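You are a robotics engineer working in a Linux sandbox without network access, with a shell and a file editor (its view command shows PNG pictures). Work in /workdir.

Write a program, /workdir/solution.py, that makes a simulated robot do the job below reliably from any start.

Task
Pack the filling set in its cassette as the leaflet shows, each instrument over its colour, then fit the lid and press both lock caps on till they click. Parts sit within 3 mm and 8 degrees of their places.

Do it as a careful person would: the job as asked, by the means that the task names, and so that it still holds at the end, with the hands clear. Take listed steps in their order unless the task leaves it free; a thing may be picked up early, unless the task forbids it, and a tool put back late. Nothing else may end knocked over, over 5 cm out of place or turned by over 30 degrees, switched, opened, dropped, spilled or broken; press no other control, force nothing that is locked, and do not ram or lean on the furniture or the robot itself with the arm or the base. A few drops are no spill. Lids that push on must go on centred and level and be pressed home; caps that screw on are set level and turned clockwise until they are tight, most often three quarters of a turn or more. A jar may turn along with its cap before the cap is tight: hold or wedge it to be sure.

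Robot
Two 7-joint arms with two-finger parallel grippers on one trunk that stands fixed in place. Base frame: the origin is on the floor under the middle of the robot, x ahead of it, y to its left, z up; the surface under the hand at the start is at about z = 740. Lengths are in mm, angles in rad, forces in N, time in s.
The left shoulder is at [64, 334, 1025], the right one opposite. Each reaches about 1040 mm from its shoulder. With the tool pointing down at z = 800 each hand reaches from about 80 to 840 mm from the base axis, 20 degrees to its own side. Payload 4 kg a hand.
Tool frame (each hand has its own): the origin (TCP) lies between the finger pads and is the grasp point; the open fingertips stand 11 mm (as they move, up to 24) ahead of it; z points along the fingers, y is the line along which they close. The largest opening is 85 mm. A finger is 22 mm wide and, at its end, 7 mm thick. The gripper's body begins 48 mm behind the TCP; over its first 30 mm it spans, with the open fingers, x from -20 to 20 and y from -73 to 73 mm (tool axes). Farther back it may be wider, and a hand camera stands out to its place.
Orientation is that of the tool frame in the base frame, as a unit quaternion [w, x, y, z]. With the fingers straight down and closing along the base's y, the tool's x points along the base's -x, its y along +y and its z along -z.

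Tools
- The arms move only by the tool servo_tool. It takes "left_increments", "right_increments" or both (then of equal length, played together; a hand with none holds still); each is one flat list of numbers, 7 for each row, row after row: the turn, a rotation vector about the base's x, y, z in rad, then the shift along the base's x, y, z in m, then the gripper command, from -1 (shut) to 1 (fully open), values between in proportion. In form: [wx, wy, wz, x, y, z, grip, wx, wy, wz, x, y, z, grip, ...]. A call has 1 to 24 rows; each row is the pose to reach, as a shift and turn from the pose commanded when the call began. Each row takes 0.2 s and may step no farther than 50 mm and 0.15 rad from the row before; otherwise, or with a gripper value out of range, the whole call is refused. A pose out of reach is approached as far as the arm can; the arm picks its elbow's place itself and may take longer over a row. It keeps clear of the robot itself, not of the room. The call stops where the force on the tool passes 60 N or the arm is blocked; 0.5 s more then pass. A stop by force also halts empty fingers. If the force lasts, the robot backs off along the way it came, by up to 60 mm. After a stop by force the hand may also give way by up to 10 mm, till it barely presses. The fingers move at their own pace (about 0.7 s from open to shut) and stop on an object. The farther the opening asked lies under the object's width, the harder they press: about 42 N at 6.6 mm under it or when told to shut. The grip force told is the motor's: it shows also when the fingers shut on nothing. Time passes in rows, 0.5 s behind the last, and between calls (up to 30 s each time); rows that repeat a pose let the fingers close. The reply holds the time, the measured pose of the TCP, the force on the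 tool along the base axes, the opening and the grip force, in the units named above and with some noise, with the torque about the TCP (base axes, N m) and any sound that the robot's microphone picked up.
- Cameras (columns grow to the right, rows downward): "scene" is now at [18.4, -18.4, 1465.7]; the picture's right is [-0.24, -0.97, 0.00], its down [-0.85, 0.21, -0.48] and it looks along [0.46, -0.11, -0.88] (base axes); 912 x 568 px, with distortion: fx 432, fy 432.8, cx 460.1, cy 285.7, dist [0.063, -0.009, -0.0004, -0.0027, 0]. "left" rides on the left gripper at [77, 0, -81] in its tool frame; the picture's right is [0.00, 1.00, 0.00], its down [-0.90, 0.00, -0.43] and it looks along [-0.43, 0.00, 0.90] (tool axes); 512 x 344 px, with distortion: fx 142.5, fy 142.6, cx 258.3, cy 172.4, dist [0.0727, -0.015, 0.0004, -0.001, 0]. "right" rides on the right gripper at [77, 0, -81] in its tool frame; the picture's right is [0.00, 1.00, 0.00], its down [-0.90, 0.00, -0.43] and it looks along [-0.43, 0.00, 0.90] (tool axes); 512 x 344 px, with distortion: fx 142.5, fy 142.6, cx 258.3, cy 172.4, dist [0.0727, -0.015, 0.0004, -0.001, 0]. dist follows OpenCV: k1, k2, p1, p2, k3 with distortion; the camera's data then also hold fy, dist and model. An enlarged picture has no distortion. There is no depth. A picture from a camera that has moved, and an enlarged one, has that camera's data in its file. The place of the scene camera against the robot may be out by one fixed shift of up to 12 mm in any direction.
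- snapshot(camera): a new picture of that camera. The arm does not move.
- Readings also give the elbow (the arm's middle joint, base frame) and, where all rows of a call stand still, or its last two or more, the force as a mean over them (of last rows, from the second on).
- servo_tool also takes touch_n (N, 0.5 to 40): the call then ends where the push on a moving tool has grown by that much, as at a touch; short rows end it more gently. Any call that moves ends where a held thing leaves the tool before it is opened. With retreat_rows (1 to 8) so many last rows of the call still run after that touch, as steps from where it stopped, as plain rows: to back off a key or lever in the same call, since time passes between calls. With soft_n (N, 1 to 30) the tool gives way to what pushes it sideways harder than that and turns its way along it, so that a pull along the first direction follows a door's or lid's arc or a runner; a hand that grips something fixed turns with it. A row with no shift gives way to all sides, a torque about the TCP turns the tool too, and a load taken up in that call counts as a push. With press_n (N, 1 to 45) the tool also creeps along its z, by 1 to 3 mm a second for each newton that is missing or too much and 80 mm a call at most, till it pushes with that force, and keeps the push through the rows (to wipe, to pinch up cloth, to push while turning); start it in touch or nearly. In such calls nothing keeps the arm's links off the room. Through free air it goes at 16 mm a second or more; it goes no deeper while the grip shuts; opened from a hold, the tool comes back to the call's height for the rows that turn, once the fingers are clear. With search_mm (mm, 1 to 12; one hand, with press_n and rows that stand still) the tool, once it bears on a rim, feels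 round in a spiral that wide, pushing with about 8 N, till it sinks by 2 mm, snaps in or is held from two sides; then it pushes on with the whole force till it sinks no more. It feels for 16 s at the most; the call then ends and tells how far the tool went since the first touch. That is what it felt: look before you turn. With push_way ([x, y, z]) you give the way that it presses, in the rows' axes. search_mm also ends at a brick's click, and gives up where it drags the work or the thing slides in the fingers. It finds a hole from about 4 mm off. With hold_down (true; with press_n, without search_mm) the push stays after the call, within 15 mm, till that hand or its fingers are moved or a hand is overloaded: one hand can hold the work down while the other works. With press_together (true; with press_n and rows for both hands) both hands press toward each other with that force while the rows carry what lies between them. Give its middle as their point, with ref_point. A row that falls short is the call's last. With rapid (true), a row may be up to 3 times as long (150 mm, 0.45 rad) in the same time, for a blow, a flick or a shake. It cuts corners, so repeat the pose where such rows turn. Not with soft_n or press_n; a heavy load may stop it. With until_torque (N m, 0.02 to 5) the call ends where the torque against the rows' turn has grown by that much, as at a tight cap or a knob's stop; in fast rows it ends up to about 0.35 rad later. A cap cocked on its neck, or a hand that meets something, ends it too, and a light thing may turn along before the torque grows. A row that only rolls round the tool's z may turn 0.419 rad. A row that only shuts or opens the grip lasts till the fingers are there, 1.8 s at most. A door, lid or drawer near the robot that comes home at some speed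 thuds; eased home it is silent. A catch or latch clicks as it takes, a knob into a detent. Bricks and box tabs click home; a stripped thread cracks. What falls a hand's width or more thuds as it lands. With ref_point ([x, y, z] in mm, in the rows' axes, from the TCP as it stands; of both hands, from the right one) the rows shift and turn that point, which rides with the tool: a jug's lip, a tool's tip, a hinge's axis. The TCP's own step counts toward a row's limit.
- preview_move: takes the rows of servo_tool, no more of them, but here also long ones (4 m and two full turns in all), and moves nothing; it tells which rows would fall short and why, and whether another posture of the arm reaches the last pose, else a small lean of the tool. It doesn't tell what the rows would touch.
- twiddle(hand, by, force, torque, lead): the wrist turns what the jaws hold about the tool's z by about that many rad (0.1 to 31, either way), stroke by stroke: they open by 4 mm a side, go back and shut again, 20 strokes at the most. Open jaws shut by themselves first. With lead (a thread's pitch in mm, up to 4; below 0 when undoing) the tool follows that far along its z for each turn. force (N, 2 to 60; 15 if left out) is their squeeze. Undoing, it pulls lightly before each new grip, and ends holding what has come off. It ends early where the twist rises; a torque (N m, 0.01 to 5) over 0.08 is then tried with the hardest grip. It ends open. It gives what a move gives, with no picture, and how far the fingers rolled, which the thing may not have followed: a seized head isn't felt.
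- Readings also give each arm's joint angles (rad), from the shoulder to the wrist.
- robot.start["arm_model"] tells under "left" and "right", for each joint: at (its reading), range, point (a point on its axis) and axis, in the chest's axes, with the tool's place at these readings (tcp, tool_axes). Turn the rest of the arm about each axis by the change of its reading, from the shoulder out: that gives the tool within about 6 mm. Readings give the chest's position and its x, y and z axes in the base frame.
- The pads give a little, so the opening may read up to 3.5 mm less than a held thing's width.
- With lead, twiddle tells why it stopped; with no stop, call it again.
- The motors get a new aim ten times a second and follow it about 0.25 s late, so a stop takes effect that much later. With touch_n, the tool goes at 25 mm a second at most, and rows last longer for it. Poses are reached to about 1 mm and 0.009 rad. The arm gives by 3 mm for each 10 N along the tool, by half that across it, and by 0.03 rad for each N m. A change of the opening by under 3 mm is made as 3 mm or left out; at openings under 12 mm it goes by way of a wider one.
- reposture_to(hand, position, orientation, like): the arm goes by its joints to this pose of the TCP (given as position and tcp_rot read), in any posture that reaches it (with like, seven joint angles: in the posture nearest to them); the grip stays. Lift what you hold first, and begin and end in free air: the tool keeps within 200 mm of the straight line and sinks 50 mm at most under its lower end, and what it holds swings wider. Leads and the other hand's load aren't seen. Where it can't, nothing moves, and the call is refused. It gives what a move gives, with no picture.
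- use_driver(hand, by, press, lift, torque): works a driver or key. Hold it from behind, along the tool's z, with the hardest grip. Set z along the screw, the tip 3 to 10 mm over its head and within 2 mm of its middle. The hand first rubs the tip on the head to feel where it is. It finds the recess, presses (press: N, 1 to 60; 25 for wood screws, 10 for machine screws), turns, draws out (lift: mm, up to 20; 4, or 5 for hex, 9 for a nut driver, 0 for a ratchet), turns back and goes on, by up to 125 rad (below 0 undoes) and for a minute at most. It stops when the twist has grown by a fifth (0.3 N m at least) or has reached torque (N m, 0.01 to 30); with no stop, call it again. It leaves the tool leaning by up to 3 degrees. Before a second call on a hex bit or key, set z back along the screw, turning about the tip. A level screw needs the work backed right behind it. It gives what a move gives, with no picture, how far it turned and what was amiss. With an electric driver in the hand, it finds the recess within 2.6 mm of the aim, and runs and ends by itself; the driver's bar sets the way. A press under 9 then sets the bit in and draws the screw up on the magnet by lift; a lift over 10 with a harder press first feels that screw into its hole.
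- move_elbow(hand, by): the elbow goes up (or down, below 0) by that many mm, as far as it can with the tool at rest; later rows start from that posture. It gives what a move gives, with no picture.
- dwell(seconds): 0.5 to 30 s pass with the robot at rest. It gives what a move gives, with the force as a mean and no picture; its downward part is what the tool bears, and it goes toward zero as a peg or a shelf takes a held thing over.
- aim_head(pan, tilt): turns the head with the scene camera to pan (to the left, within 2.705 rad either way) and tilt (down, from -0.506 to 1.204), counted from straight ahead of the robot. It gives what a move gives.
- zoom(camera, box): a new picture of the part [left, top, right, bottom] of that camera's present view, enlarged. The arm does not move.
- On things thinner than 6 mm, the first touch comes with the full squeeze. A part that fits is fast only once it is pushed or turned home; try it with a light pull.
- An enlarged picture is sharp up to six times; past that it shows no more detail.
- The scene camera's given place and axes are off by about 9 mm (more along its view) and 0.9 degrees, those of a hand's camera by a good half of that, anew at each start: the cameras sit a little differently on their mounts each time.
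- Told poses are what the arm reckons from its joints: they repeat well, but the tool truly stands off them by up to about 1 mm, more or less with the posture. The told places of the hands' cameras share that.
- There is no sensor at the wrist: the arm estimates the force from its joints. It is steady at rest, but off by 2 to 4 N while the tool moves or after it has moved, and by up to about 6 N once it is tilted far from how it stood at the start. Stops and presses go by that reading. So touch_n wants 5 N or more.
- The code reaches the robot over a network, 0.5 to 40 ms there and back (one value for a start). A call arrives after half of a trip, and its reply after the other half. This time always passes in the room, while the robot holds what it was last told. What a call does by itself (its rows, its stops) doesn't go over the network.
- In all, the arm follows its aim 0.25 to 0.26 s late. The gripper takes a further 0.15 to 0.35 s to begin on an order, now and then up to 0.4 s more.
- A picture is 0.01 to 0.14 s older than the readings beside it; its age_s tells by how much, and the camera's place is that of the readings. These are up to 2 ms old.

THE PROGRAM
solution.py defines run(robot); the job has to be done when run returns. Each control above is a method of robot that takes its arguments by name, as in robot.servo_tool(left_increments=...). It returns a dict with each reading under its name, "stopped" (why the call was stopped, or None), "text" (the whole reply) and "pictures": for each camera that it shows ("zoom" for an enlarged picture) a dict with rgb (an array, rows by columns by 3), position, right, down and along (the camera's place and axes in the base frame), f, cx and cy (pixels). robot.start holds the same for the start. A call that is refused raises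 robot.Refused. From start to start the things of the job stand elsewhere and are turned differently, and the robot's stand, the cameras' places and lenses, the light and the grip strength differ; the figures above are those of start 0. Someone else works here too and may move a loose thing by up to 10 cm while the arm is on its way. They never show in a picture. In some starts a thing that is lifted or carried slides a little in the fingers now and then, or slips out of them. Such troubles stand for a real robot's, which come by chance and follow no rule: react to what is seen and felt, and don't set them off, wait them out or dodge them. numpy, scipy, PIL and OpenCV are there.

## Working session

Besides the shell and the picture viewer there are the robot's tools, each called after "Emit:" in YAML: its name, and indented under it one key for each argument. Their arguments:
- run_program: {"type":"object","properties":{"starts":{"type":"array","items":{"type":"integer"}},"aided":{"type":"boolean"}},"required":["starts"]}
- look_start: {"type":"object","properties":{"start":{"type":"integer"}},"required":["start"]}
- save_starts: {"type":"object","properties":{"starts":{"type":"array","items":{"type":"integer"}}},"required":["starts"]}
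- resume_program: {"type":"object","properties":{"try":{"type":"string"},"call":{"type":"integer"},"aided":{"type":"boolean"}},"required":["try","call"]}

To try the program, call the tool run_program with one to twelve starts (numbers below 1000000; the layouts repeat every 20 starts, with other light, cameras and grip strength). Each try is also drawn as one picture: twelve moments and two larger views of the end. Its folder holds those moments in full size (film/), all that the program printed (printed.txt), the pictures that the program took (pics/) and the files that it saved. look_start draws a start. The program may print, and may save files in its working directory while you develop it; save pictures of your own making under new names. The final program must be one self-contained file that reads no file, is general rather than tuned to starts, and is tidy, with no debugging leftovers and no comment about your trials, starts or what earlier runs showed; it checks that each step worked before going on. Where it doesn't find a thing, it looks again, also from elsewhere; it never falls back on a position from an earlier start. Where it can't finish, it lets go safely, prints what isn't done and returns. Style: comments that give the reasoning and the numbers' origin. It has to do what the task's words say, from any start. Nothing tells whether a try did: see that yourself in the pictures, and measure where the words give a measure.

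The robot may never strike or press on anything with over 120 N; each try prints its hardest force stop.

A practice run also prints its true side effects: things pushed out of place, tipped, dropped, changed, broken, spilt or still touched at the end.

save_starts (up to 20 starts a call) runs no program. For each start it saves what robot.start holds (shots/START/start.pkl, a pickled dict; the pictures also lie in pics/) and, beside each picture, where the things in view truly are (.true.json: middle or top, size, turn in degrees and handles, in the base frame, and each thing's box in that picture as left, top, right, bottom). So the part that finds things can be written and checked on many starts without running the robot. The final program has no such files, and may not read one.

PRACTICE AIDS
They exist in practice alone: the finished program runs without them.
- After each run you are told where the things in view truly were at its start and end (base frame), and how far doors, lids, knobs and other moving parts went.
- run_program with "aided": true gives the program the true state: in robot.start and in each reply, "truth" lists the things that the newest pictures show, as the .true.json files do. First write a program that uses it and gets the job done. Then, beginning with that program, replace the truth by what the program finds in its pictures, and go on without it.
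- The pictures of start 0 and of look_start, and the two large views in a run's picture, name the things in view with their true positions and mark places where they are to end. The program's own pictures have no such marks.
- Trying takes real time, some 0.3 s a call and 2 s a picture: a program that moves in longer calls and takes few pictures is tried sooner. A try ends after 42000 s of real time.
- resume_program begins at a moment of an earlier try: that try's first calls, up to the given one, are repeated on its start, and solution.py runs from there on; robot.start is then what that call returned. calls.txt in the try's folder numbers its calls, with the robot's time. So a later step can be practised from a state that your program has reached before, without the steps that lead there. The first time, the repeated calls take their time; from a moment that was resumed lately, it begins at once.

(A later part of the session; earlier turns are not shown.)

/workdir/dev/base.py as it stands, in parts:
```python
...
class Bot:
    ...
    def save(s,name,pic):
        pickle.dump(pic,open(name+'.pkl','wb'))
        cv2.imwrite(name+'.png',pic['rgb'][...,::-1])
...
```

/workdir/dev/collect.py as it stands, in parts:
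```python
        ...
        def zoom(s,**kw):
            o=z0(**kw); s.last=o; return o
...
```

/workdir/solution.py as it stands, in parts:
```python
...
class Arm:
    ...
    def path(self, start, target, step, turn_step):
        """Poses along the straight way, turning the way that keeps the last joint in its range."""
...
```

View /tmp/pots.png

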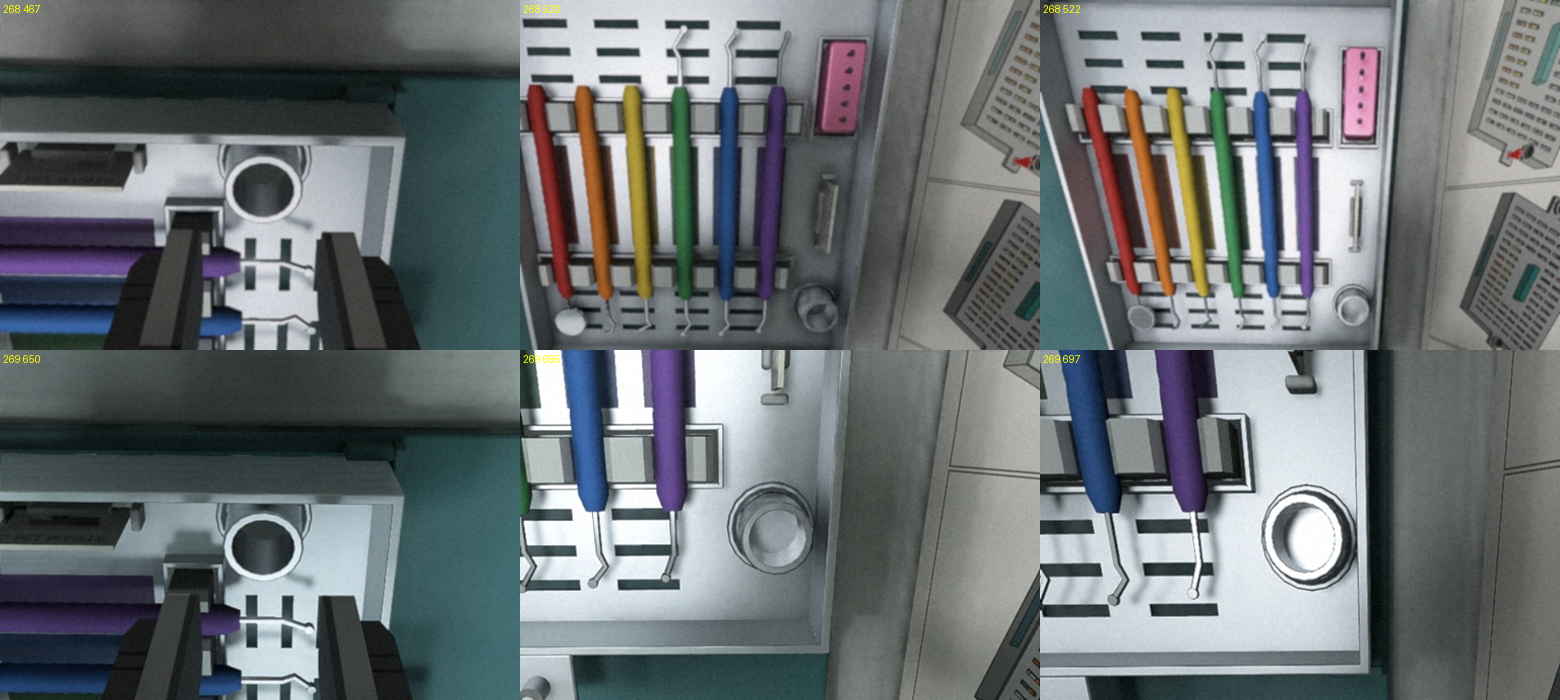

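View /tmp/pair_a.png

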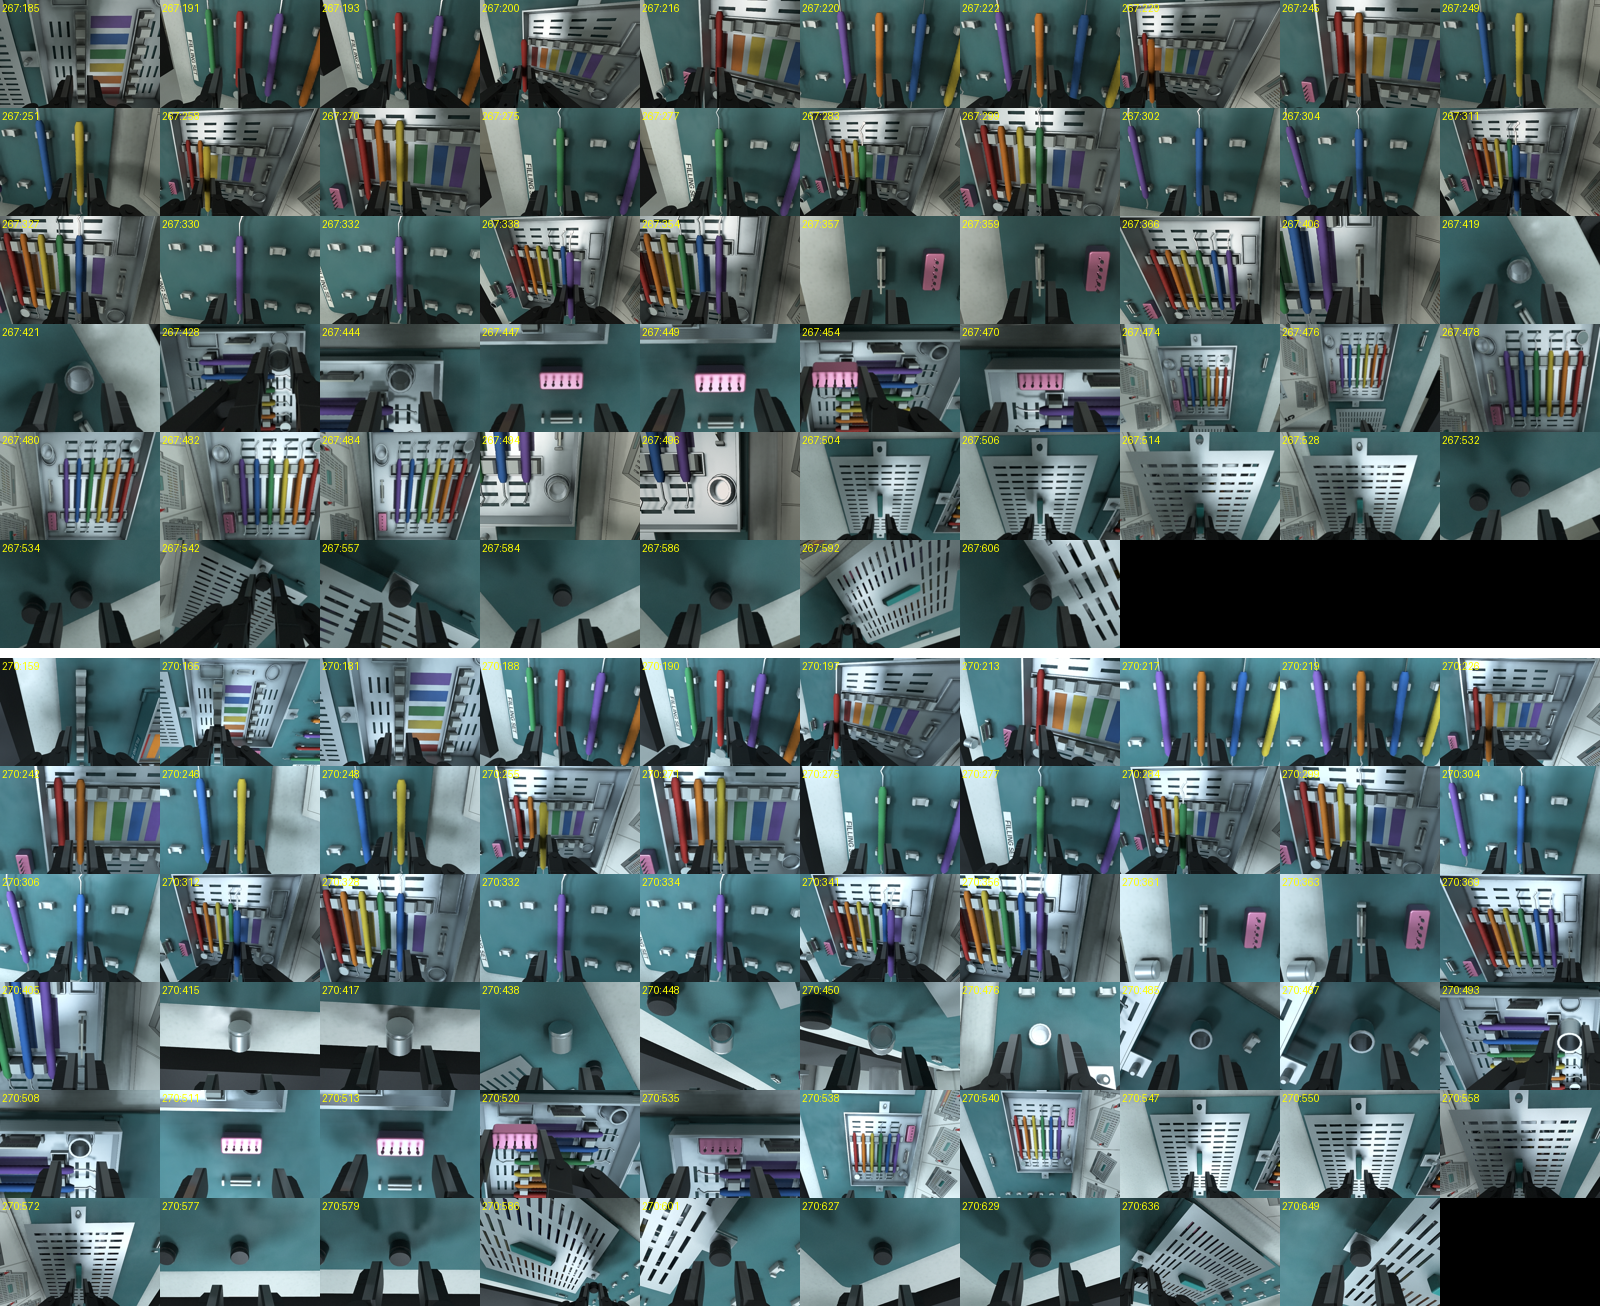

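View /tmp/pair_b.png

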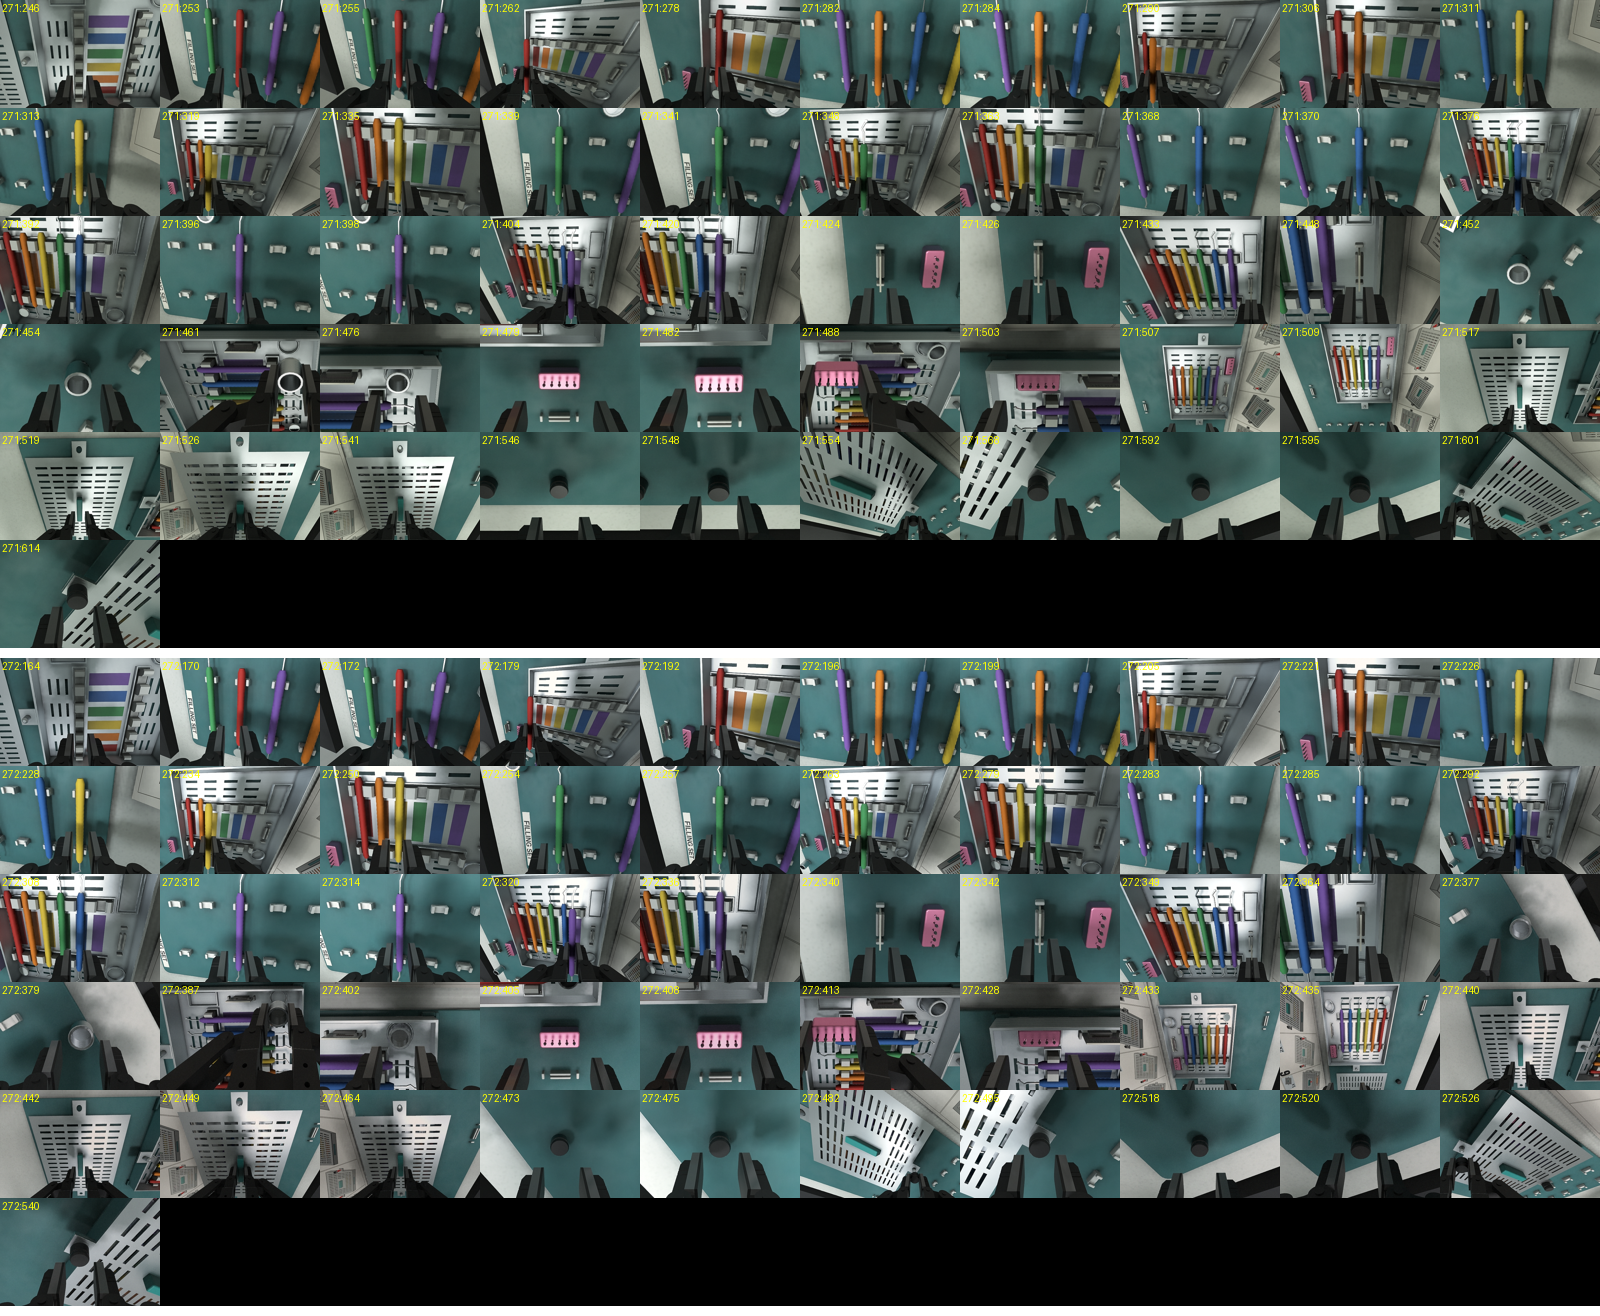

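View /tmp/pair_c.png

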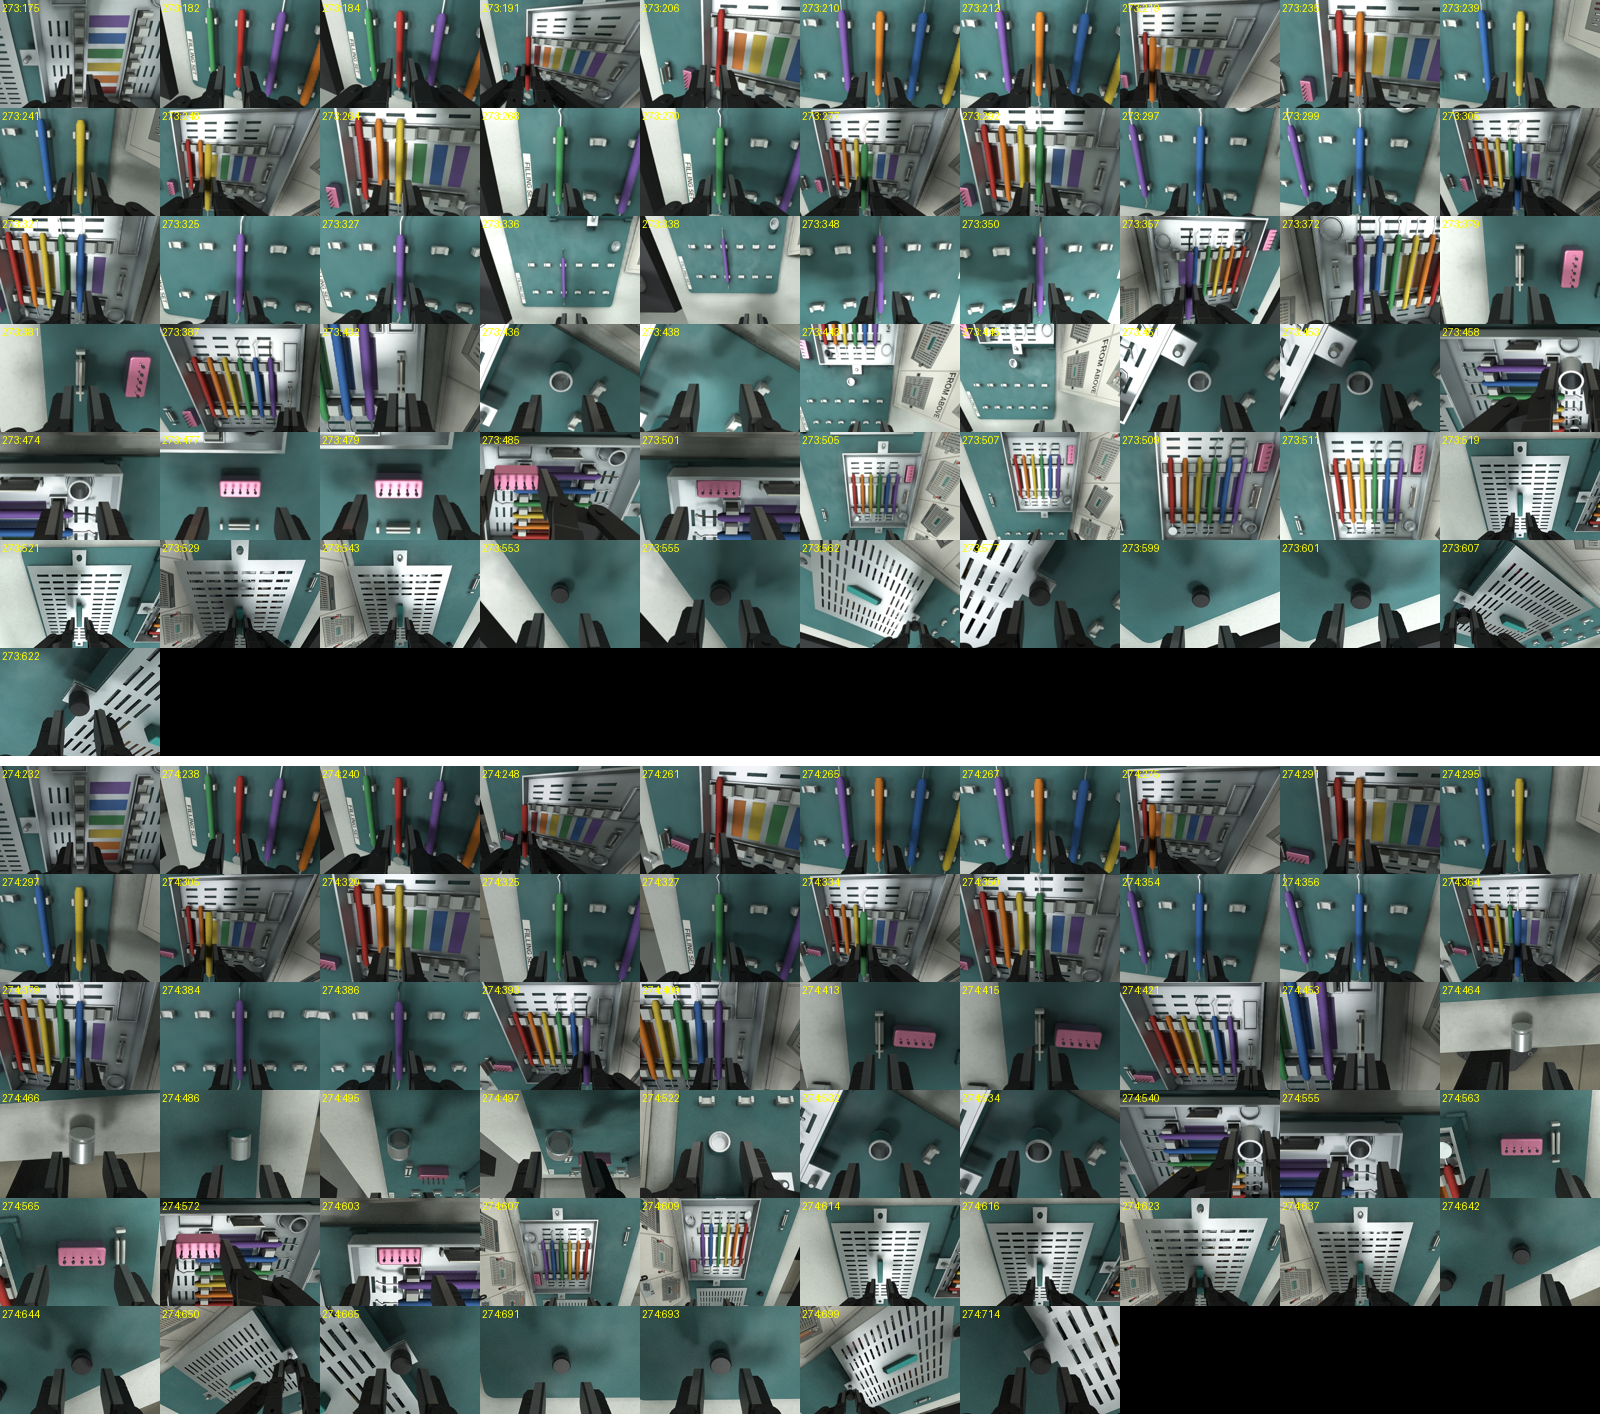

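View /tmp/pair_d.png

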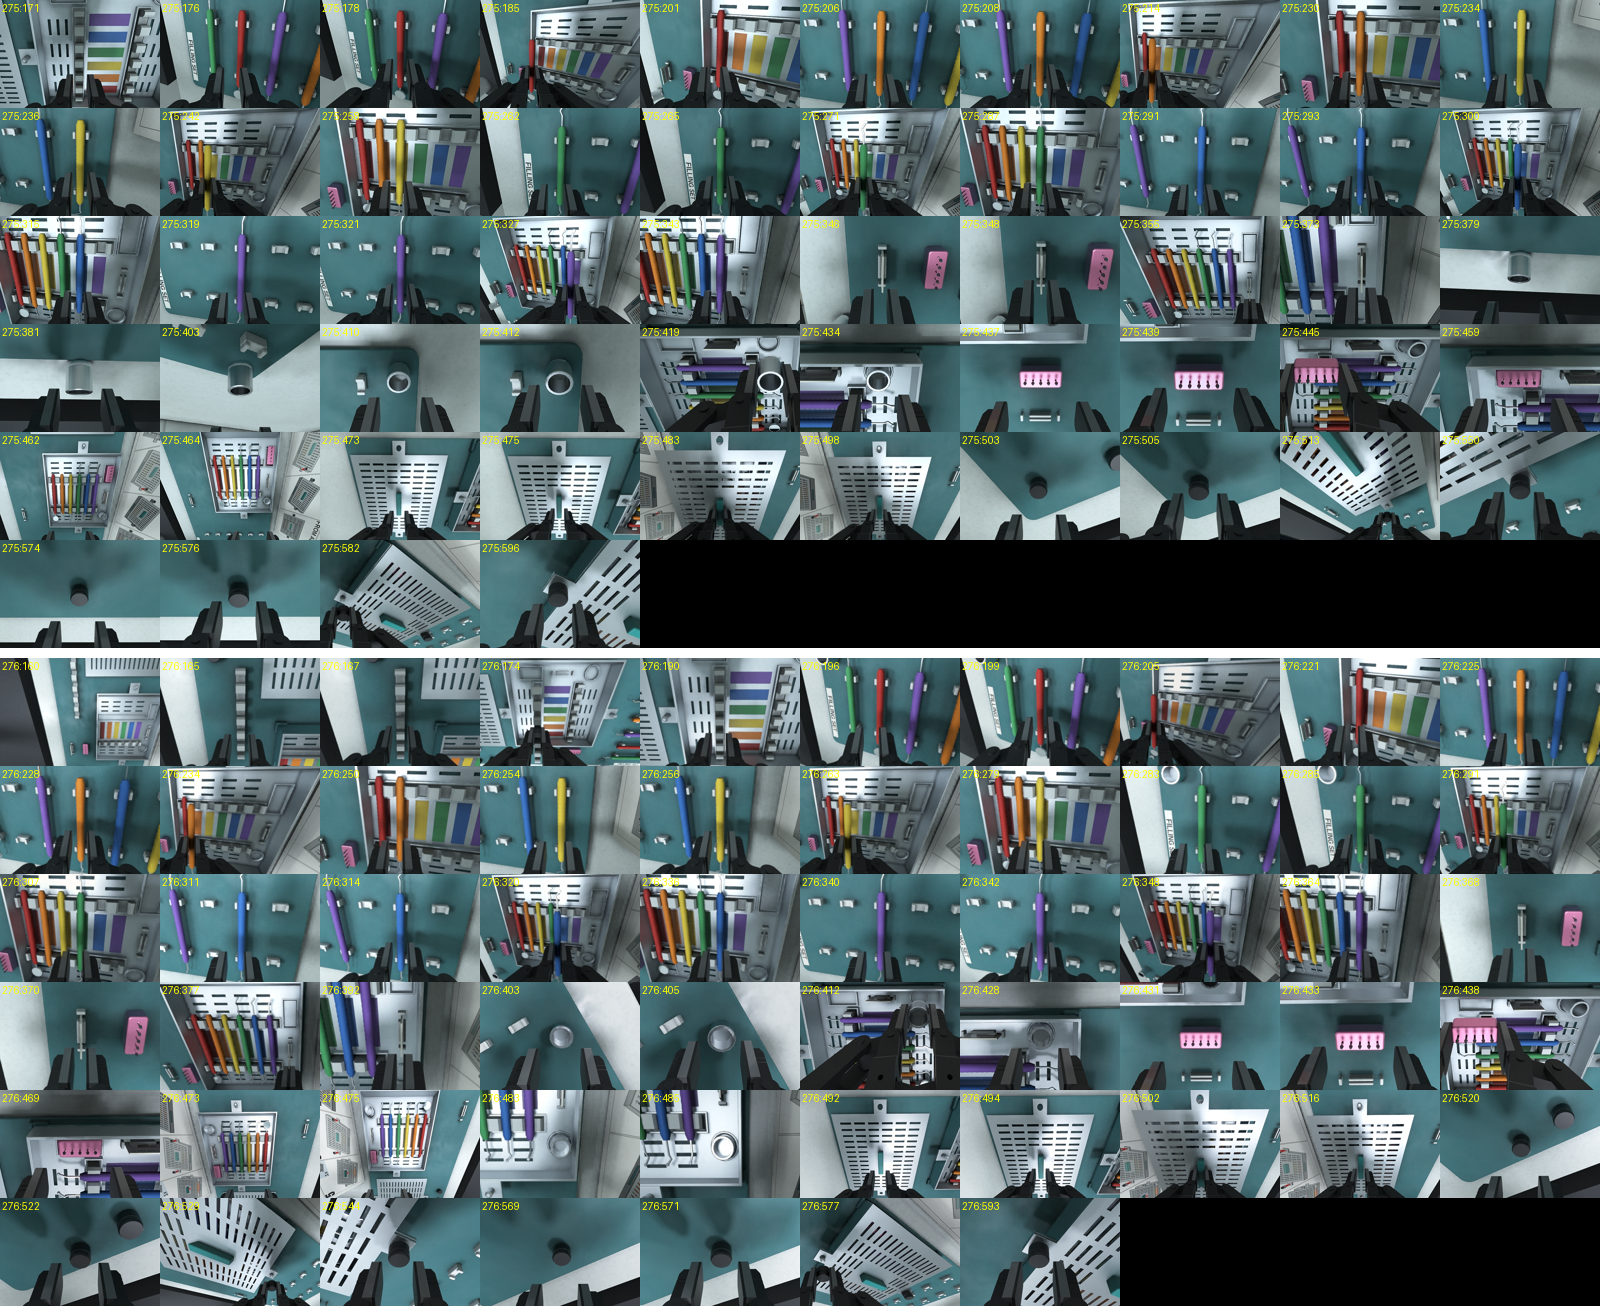

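View /tmp/pair_e.png

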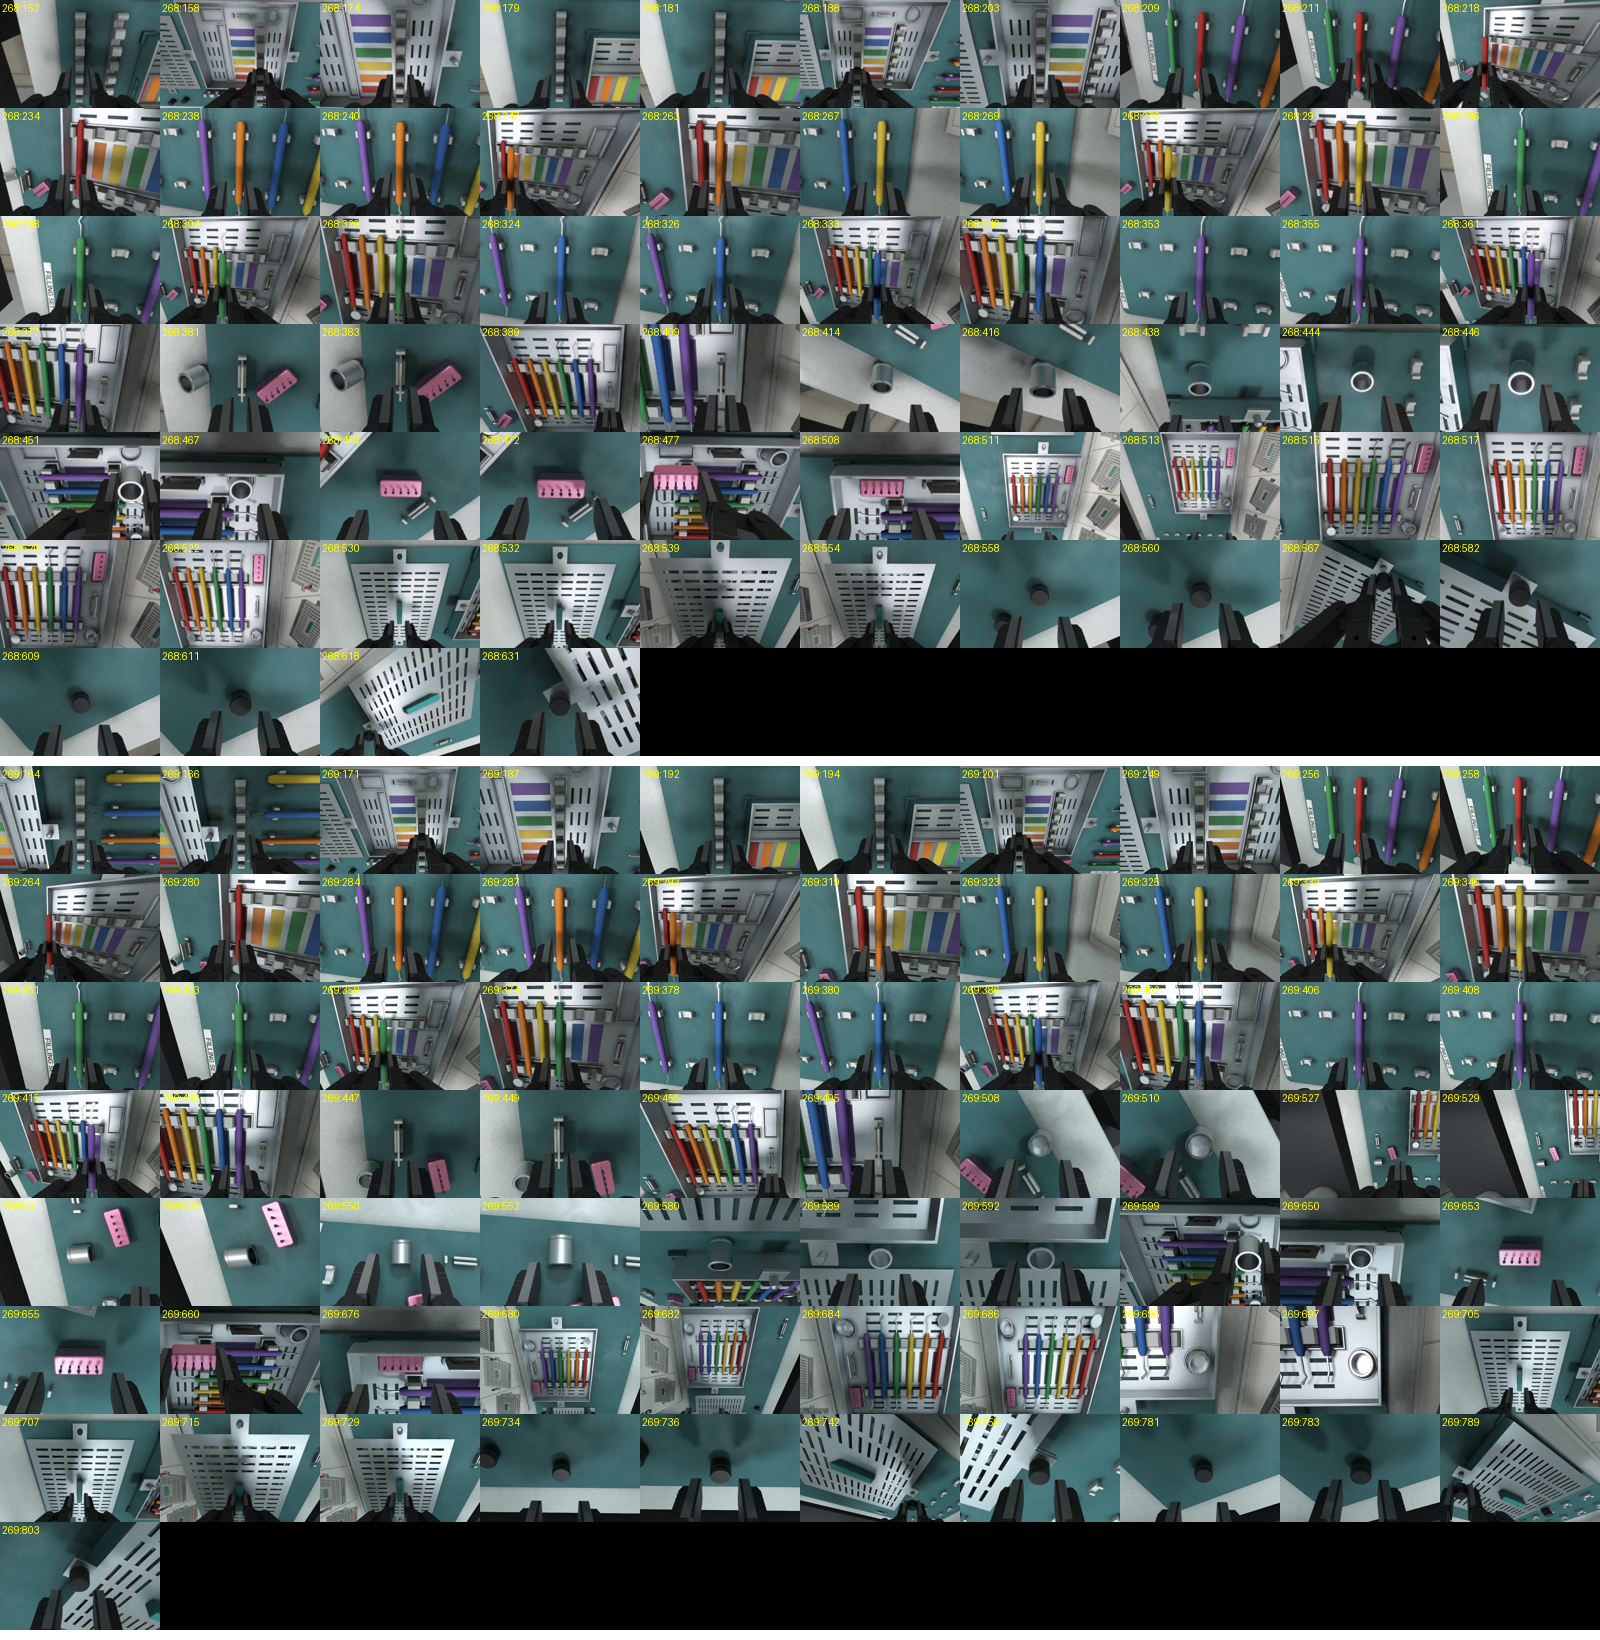

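```bash
cd /workdir && python3 - <<'E'
import glob,os,json
from PIL import Image, ImageDraw
W,H=160,108; cols=10
ss=(267,268,269,270,271,272,273,274,275,276)
im=Image.new('RGB',(W*cols,H*len(ss))); d=ImageDraw.Draw(im)
for r,s in enumerate(ss):
    fs=sorted(glob.glob(f'runs/054_start{s}/pics/*zoom.png'))[16:26]
    for i,f in enumerate(fs):
        im.paste(Image.open(f).convert('RGB').resize((W,H)),(i*W,r*H))
        d.text((i*W+2,r*H+2),f'{s}:'+os.path.basename(f)[:3],fill=(255,255,0))
im.save('/tmp/racks.png')
sel=[(273,'327'),(273,'336'),(273,'348'),(273,'436'),(273,'438'),(273,'451'),(269,'510'),(269,'527'),(269,'531')]
W,H=480,322
im=Image.new('RGB',(W*3,H*3)); d=ImageDraw.Draw(im)
for i,(s,n) in enumerate(sel):
    g=glob.glob(f'runs/054_start{s}/pics/{n}_*.png')
    if not g: print('none',s,n); continue
    im.paste(Image.open(g[0]).convert('RGB').resize((W,H)),((i%3)*W,(i//3)*H)); d.text(((i%3)*W+3,(i//3)*H+3),f'{s} {n}',fill=(255,255,0))
im.save('/tmp/mishaps.png')
E
for s in 267 268 269 270 271 272 273 274 275 276; do cmp solution.py runs/054_start$s/solution.py; done; echo compared
grep -nE "open\(|truth|pickle|imwrite|\.save|trial|debug|start [0-9]" solution.py; grep -n "print(" solution.py
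echo 273; sed -n 312,332p runs/054_start273/calls.txt | tr '\n' ';'; echo; echo 269; sed -n 507,528p runs/054_start269/calls.txt | tr '\n' ';'
```

```text
compared
617:        def residuals(trial):
618:            moved = nudged(start, trial @ freedom)
619:            return np.concatenate([trial] + [view.misfit(edges, moved) for view, edges in pairs])
1541:        print("Stopped:", trouble)
1545:    print("Not done: " + ", ".join(missing) if missing else "The set is packed and locked.")
273
312 393.4 s servo_tool;313 393.4 s zoom;314 395.6 s servo_tool;315 395.6 s zoom;316 397.8 s servo_tool;317 398.9 s servo_tool;318 400.5 s servo_tool;319 402.0 s servo_tool;320 403.1 s servo_tool;321 403.1 s zoom;322 404.5 s servo_tool;323 406.9 s servo_tool;324 407.7 s servo_tool;325 408.4 s servo_tool;326 409.1 s servo_tool;327 409.9 s servo_tool;328 410.6 s servo_tool;329 411.3 s servo_tool;330 412.0 s servo_tool;331 412.8 s servo_tool;332 413.9 s servo_tool;
269
507 629.9 s zoom;508 632.5 s servo_tool;509 632.5 s zoom;510 634.7 s servo_tool;511 636.0 s servo_tool;512 637.5 s servo_tool;513 639.4 s servo_tool;514 641.0 s servo_tool;515 642.6 s servo_tool;516 644.1 s servo_tool;517 645.8 s servo_tool;518 647.1 s move_elbow;519 648.8 s servo_tool;520 650.3 s servo_tool;521 651.8 s servo_tool;522 653.9 s servo_tool;523 656.6 s servo_tool;524 657.3 s servo_tool;525 658.0 s servo_tool;526 658.7 s servo_tool;527 659.4 s servo_tool;528 660.1 s servo_tool;
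```

View /tmp/racks.png

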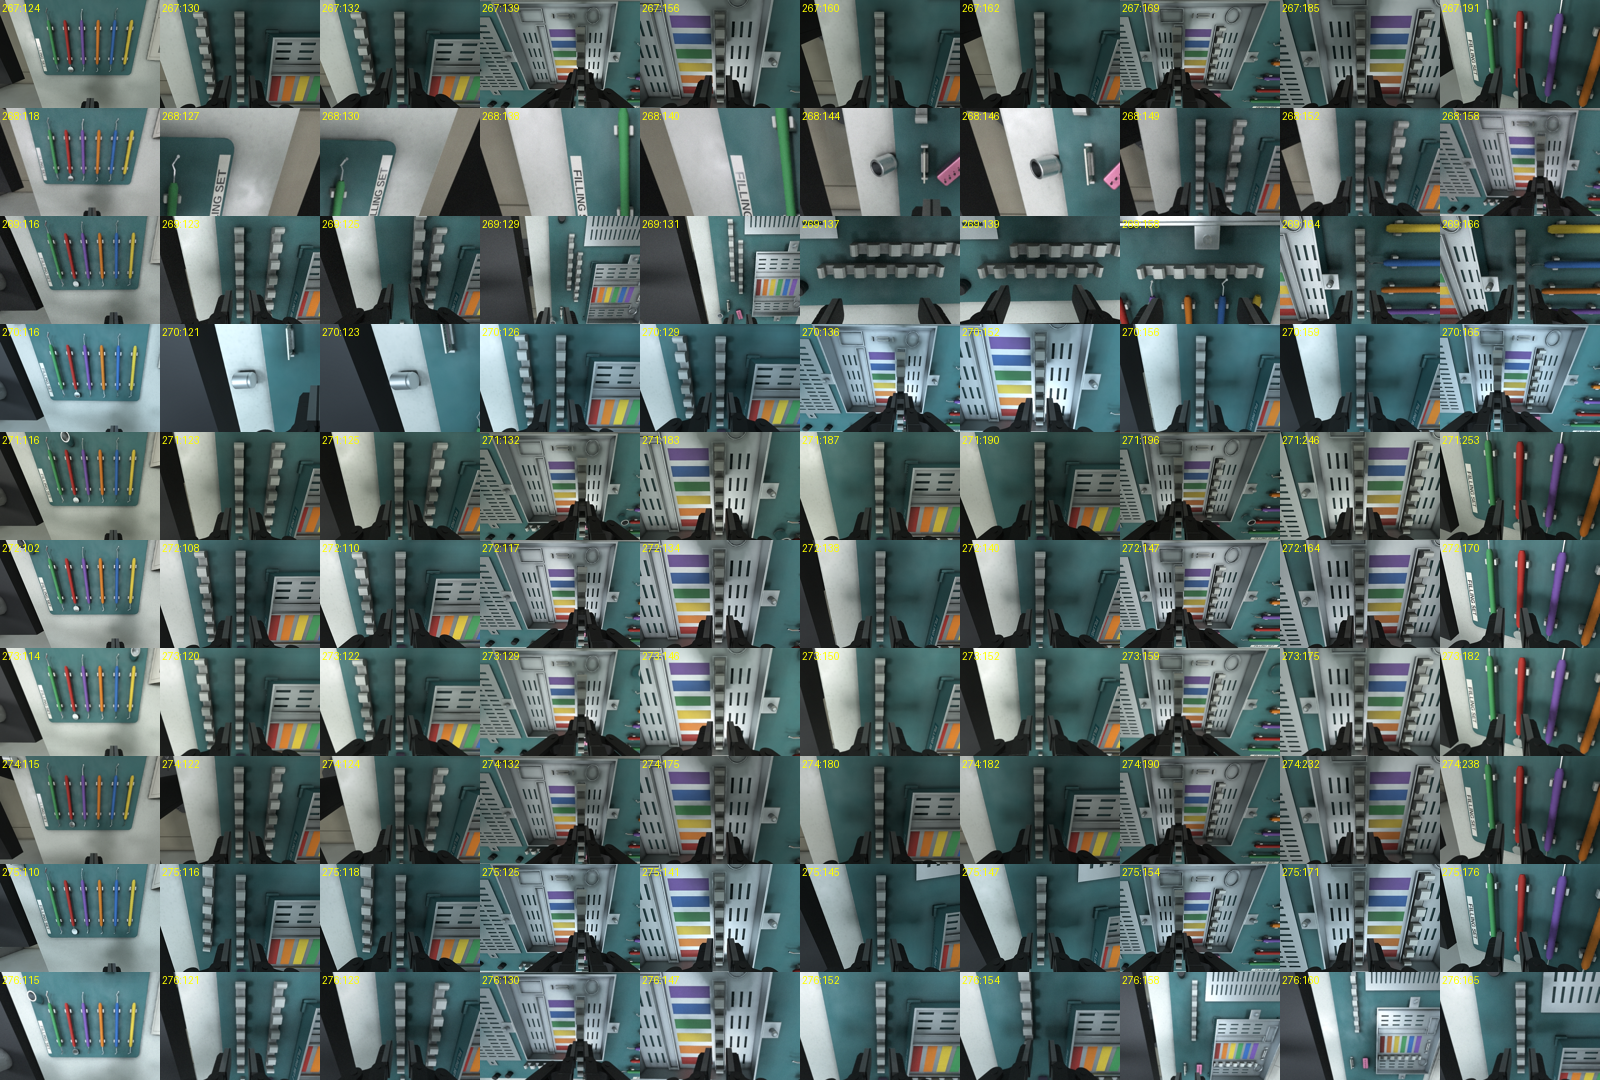

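View /tmp/mishaps.png

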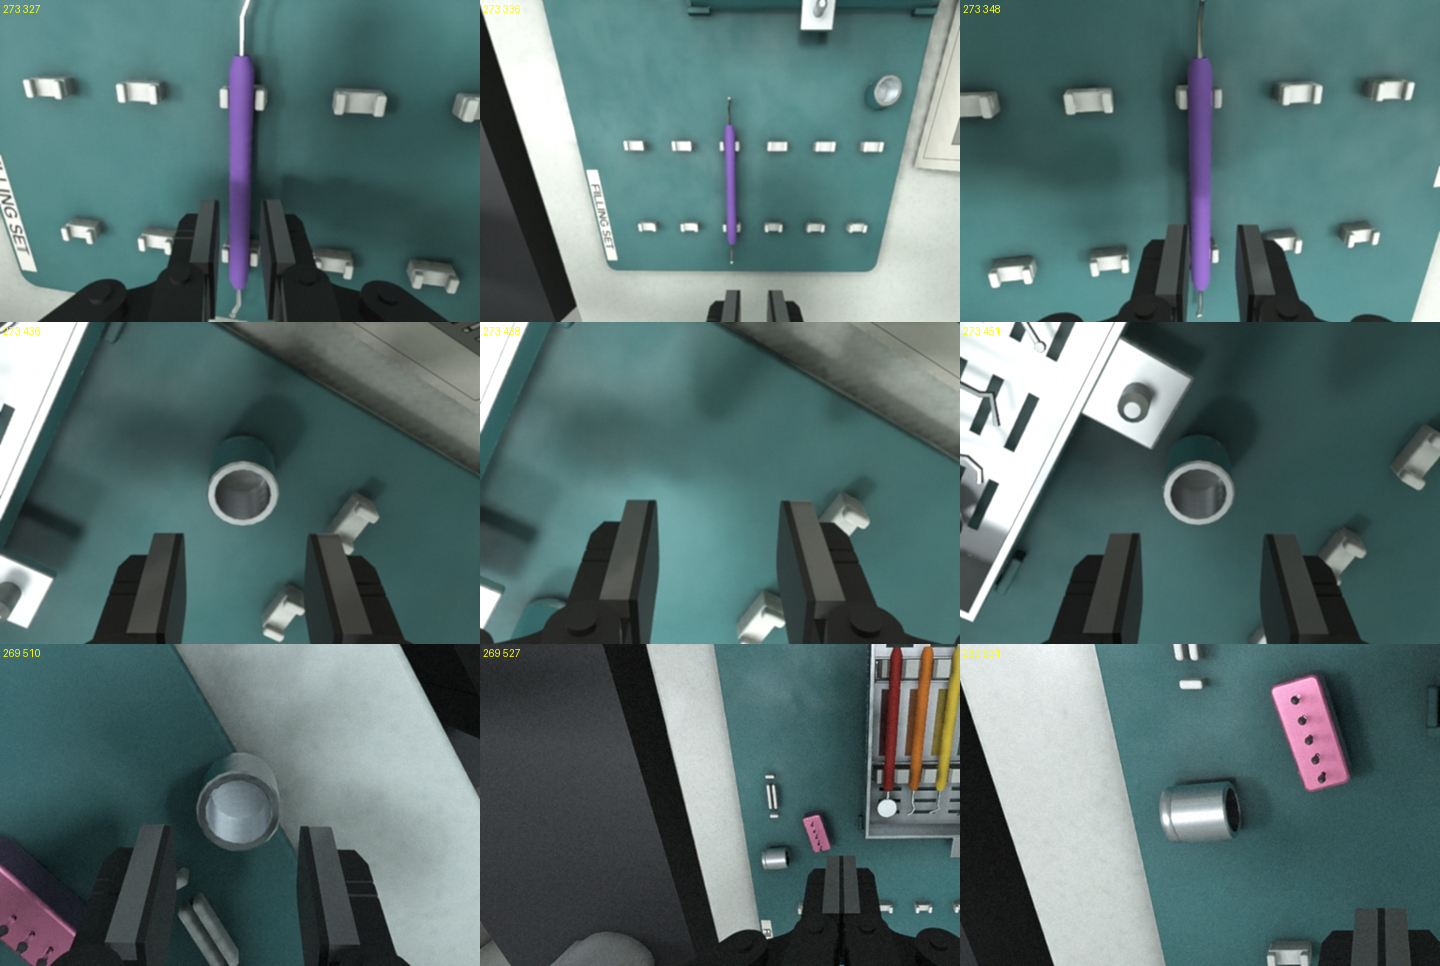

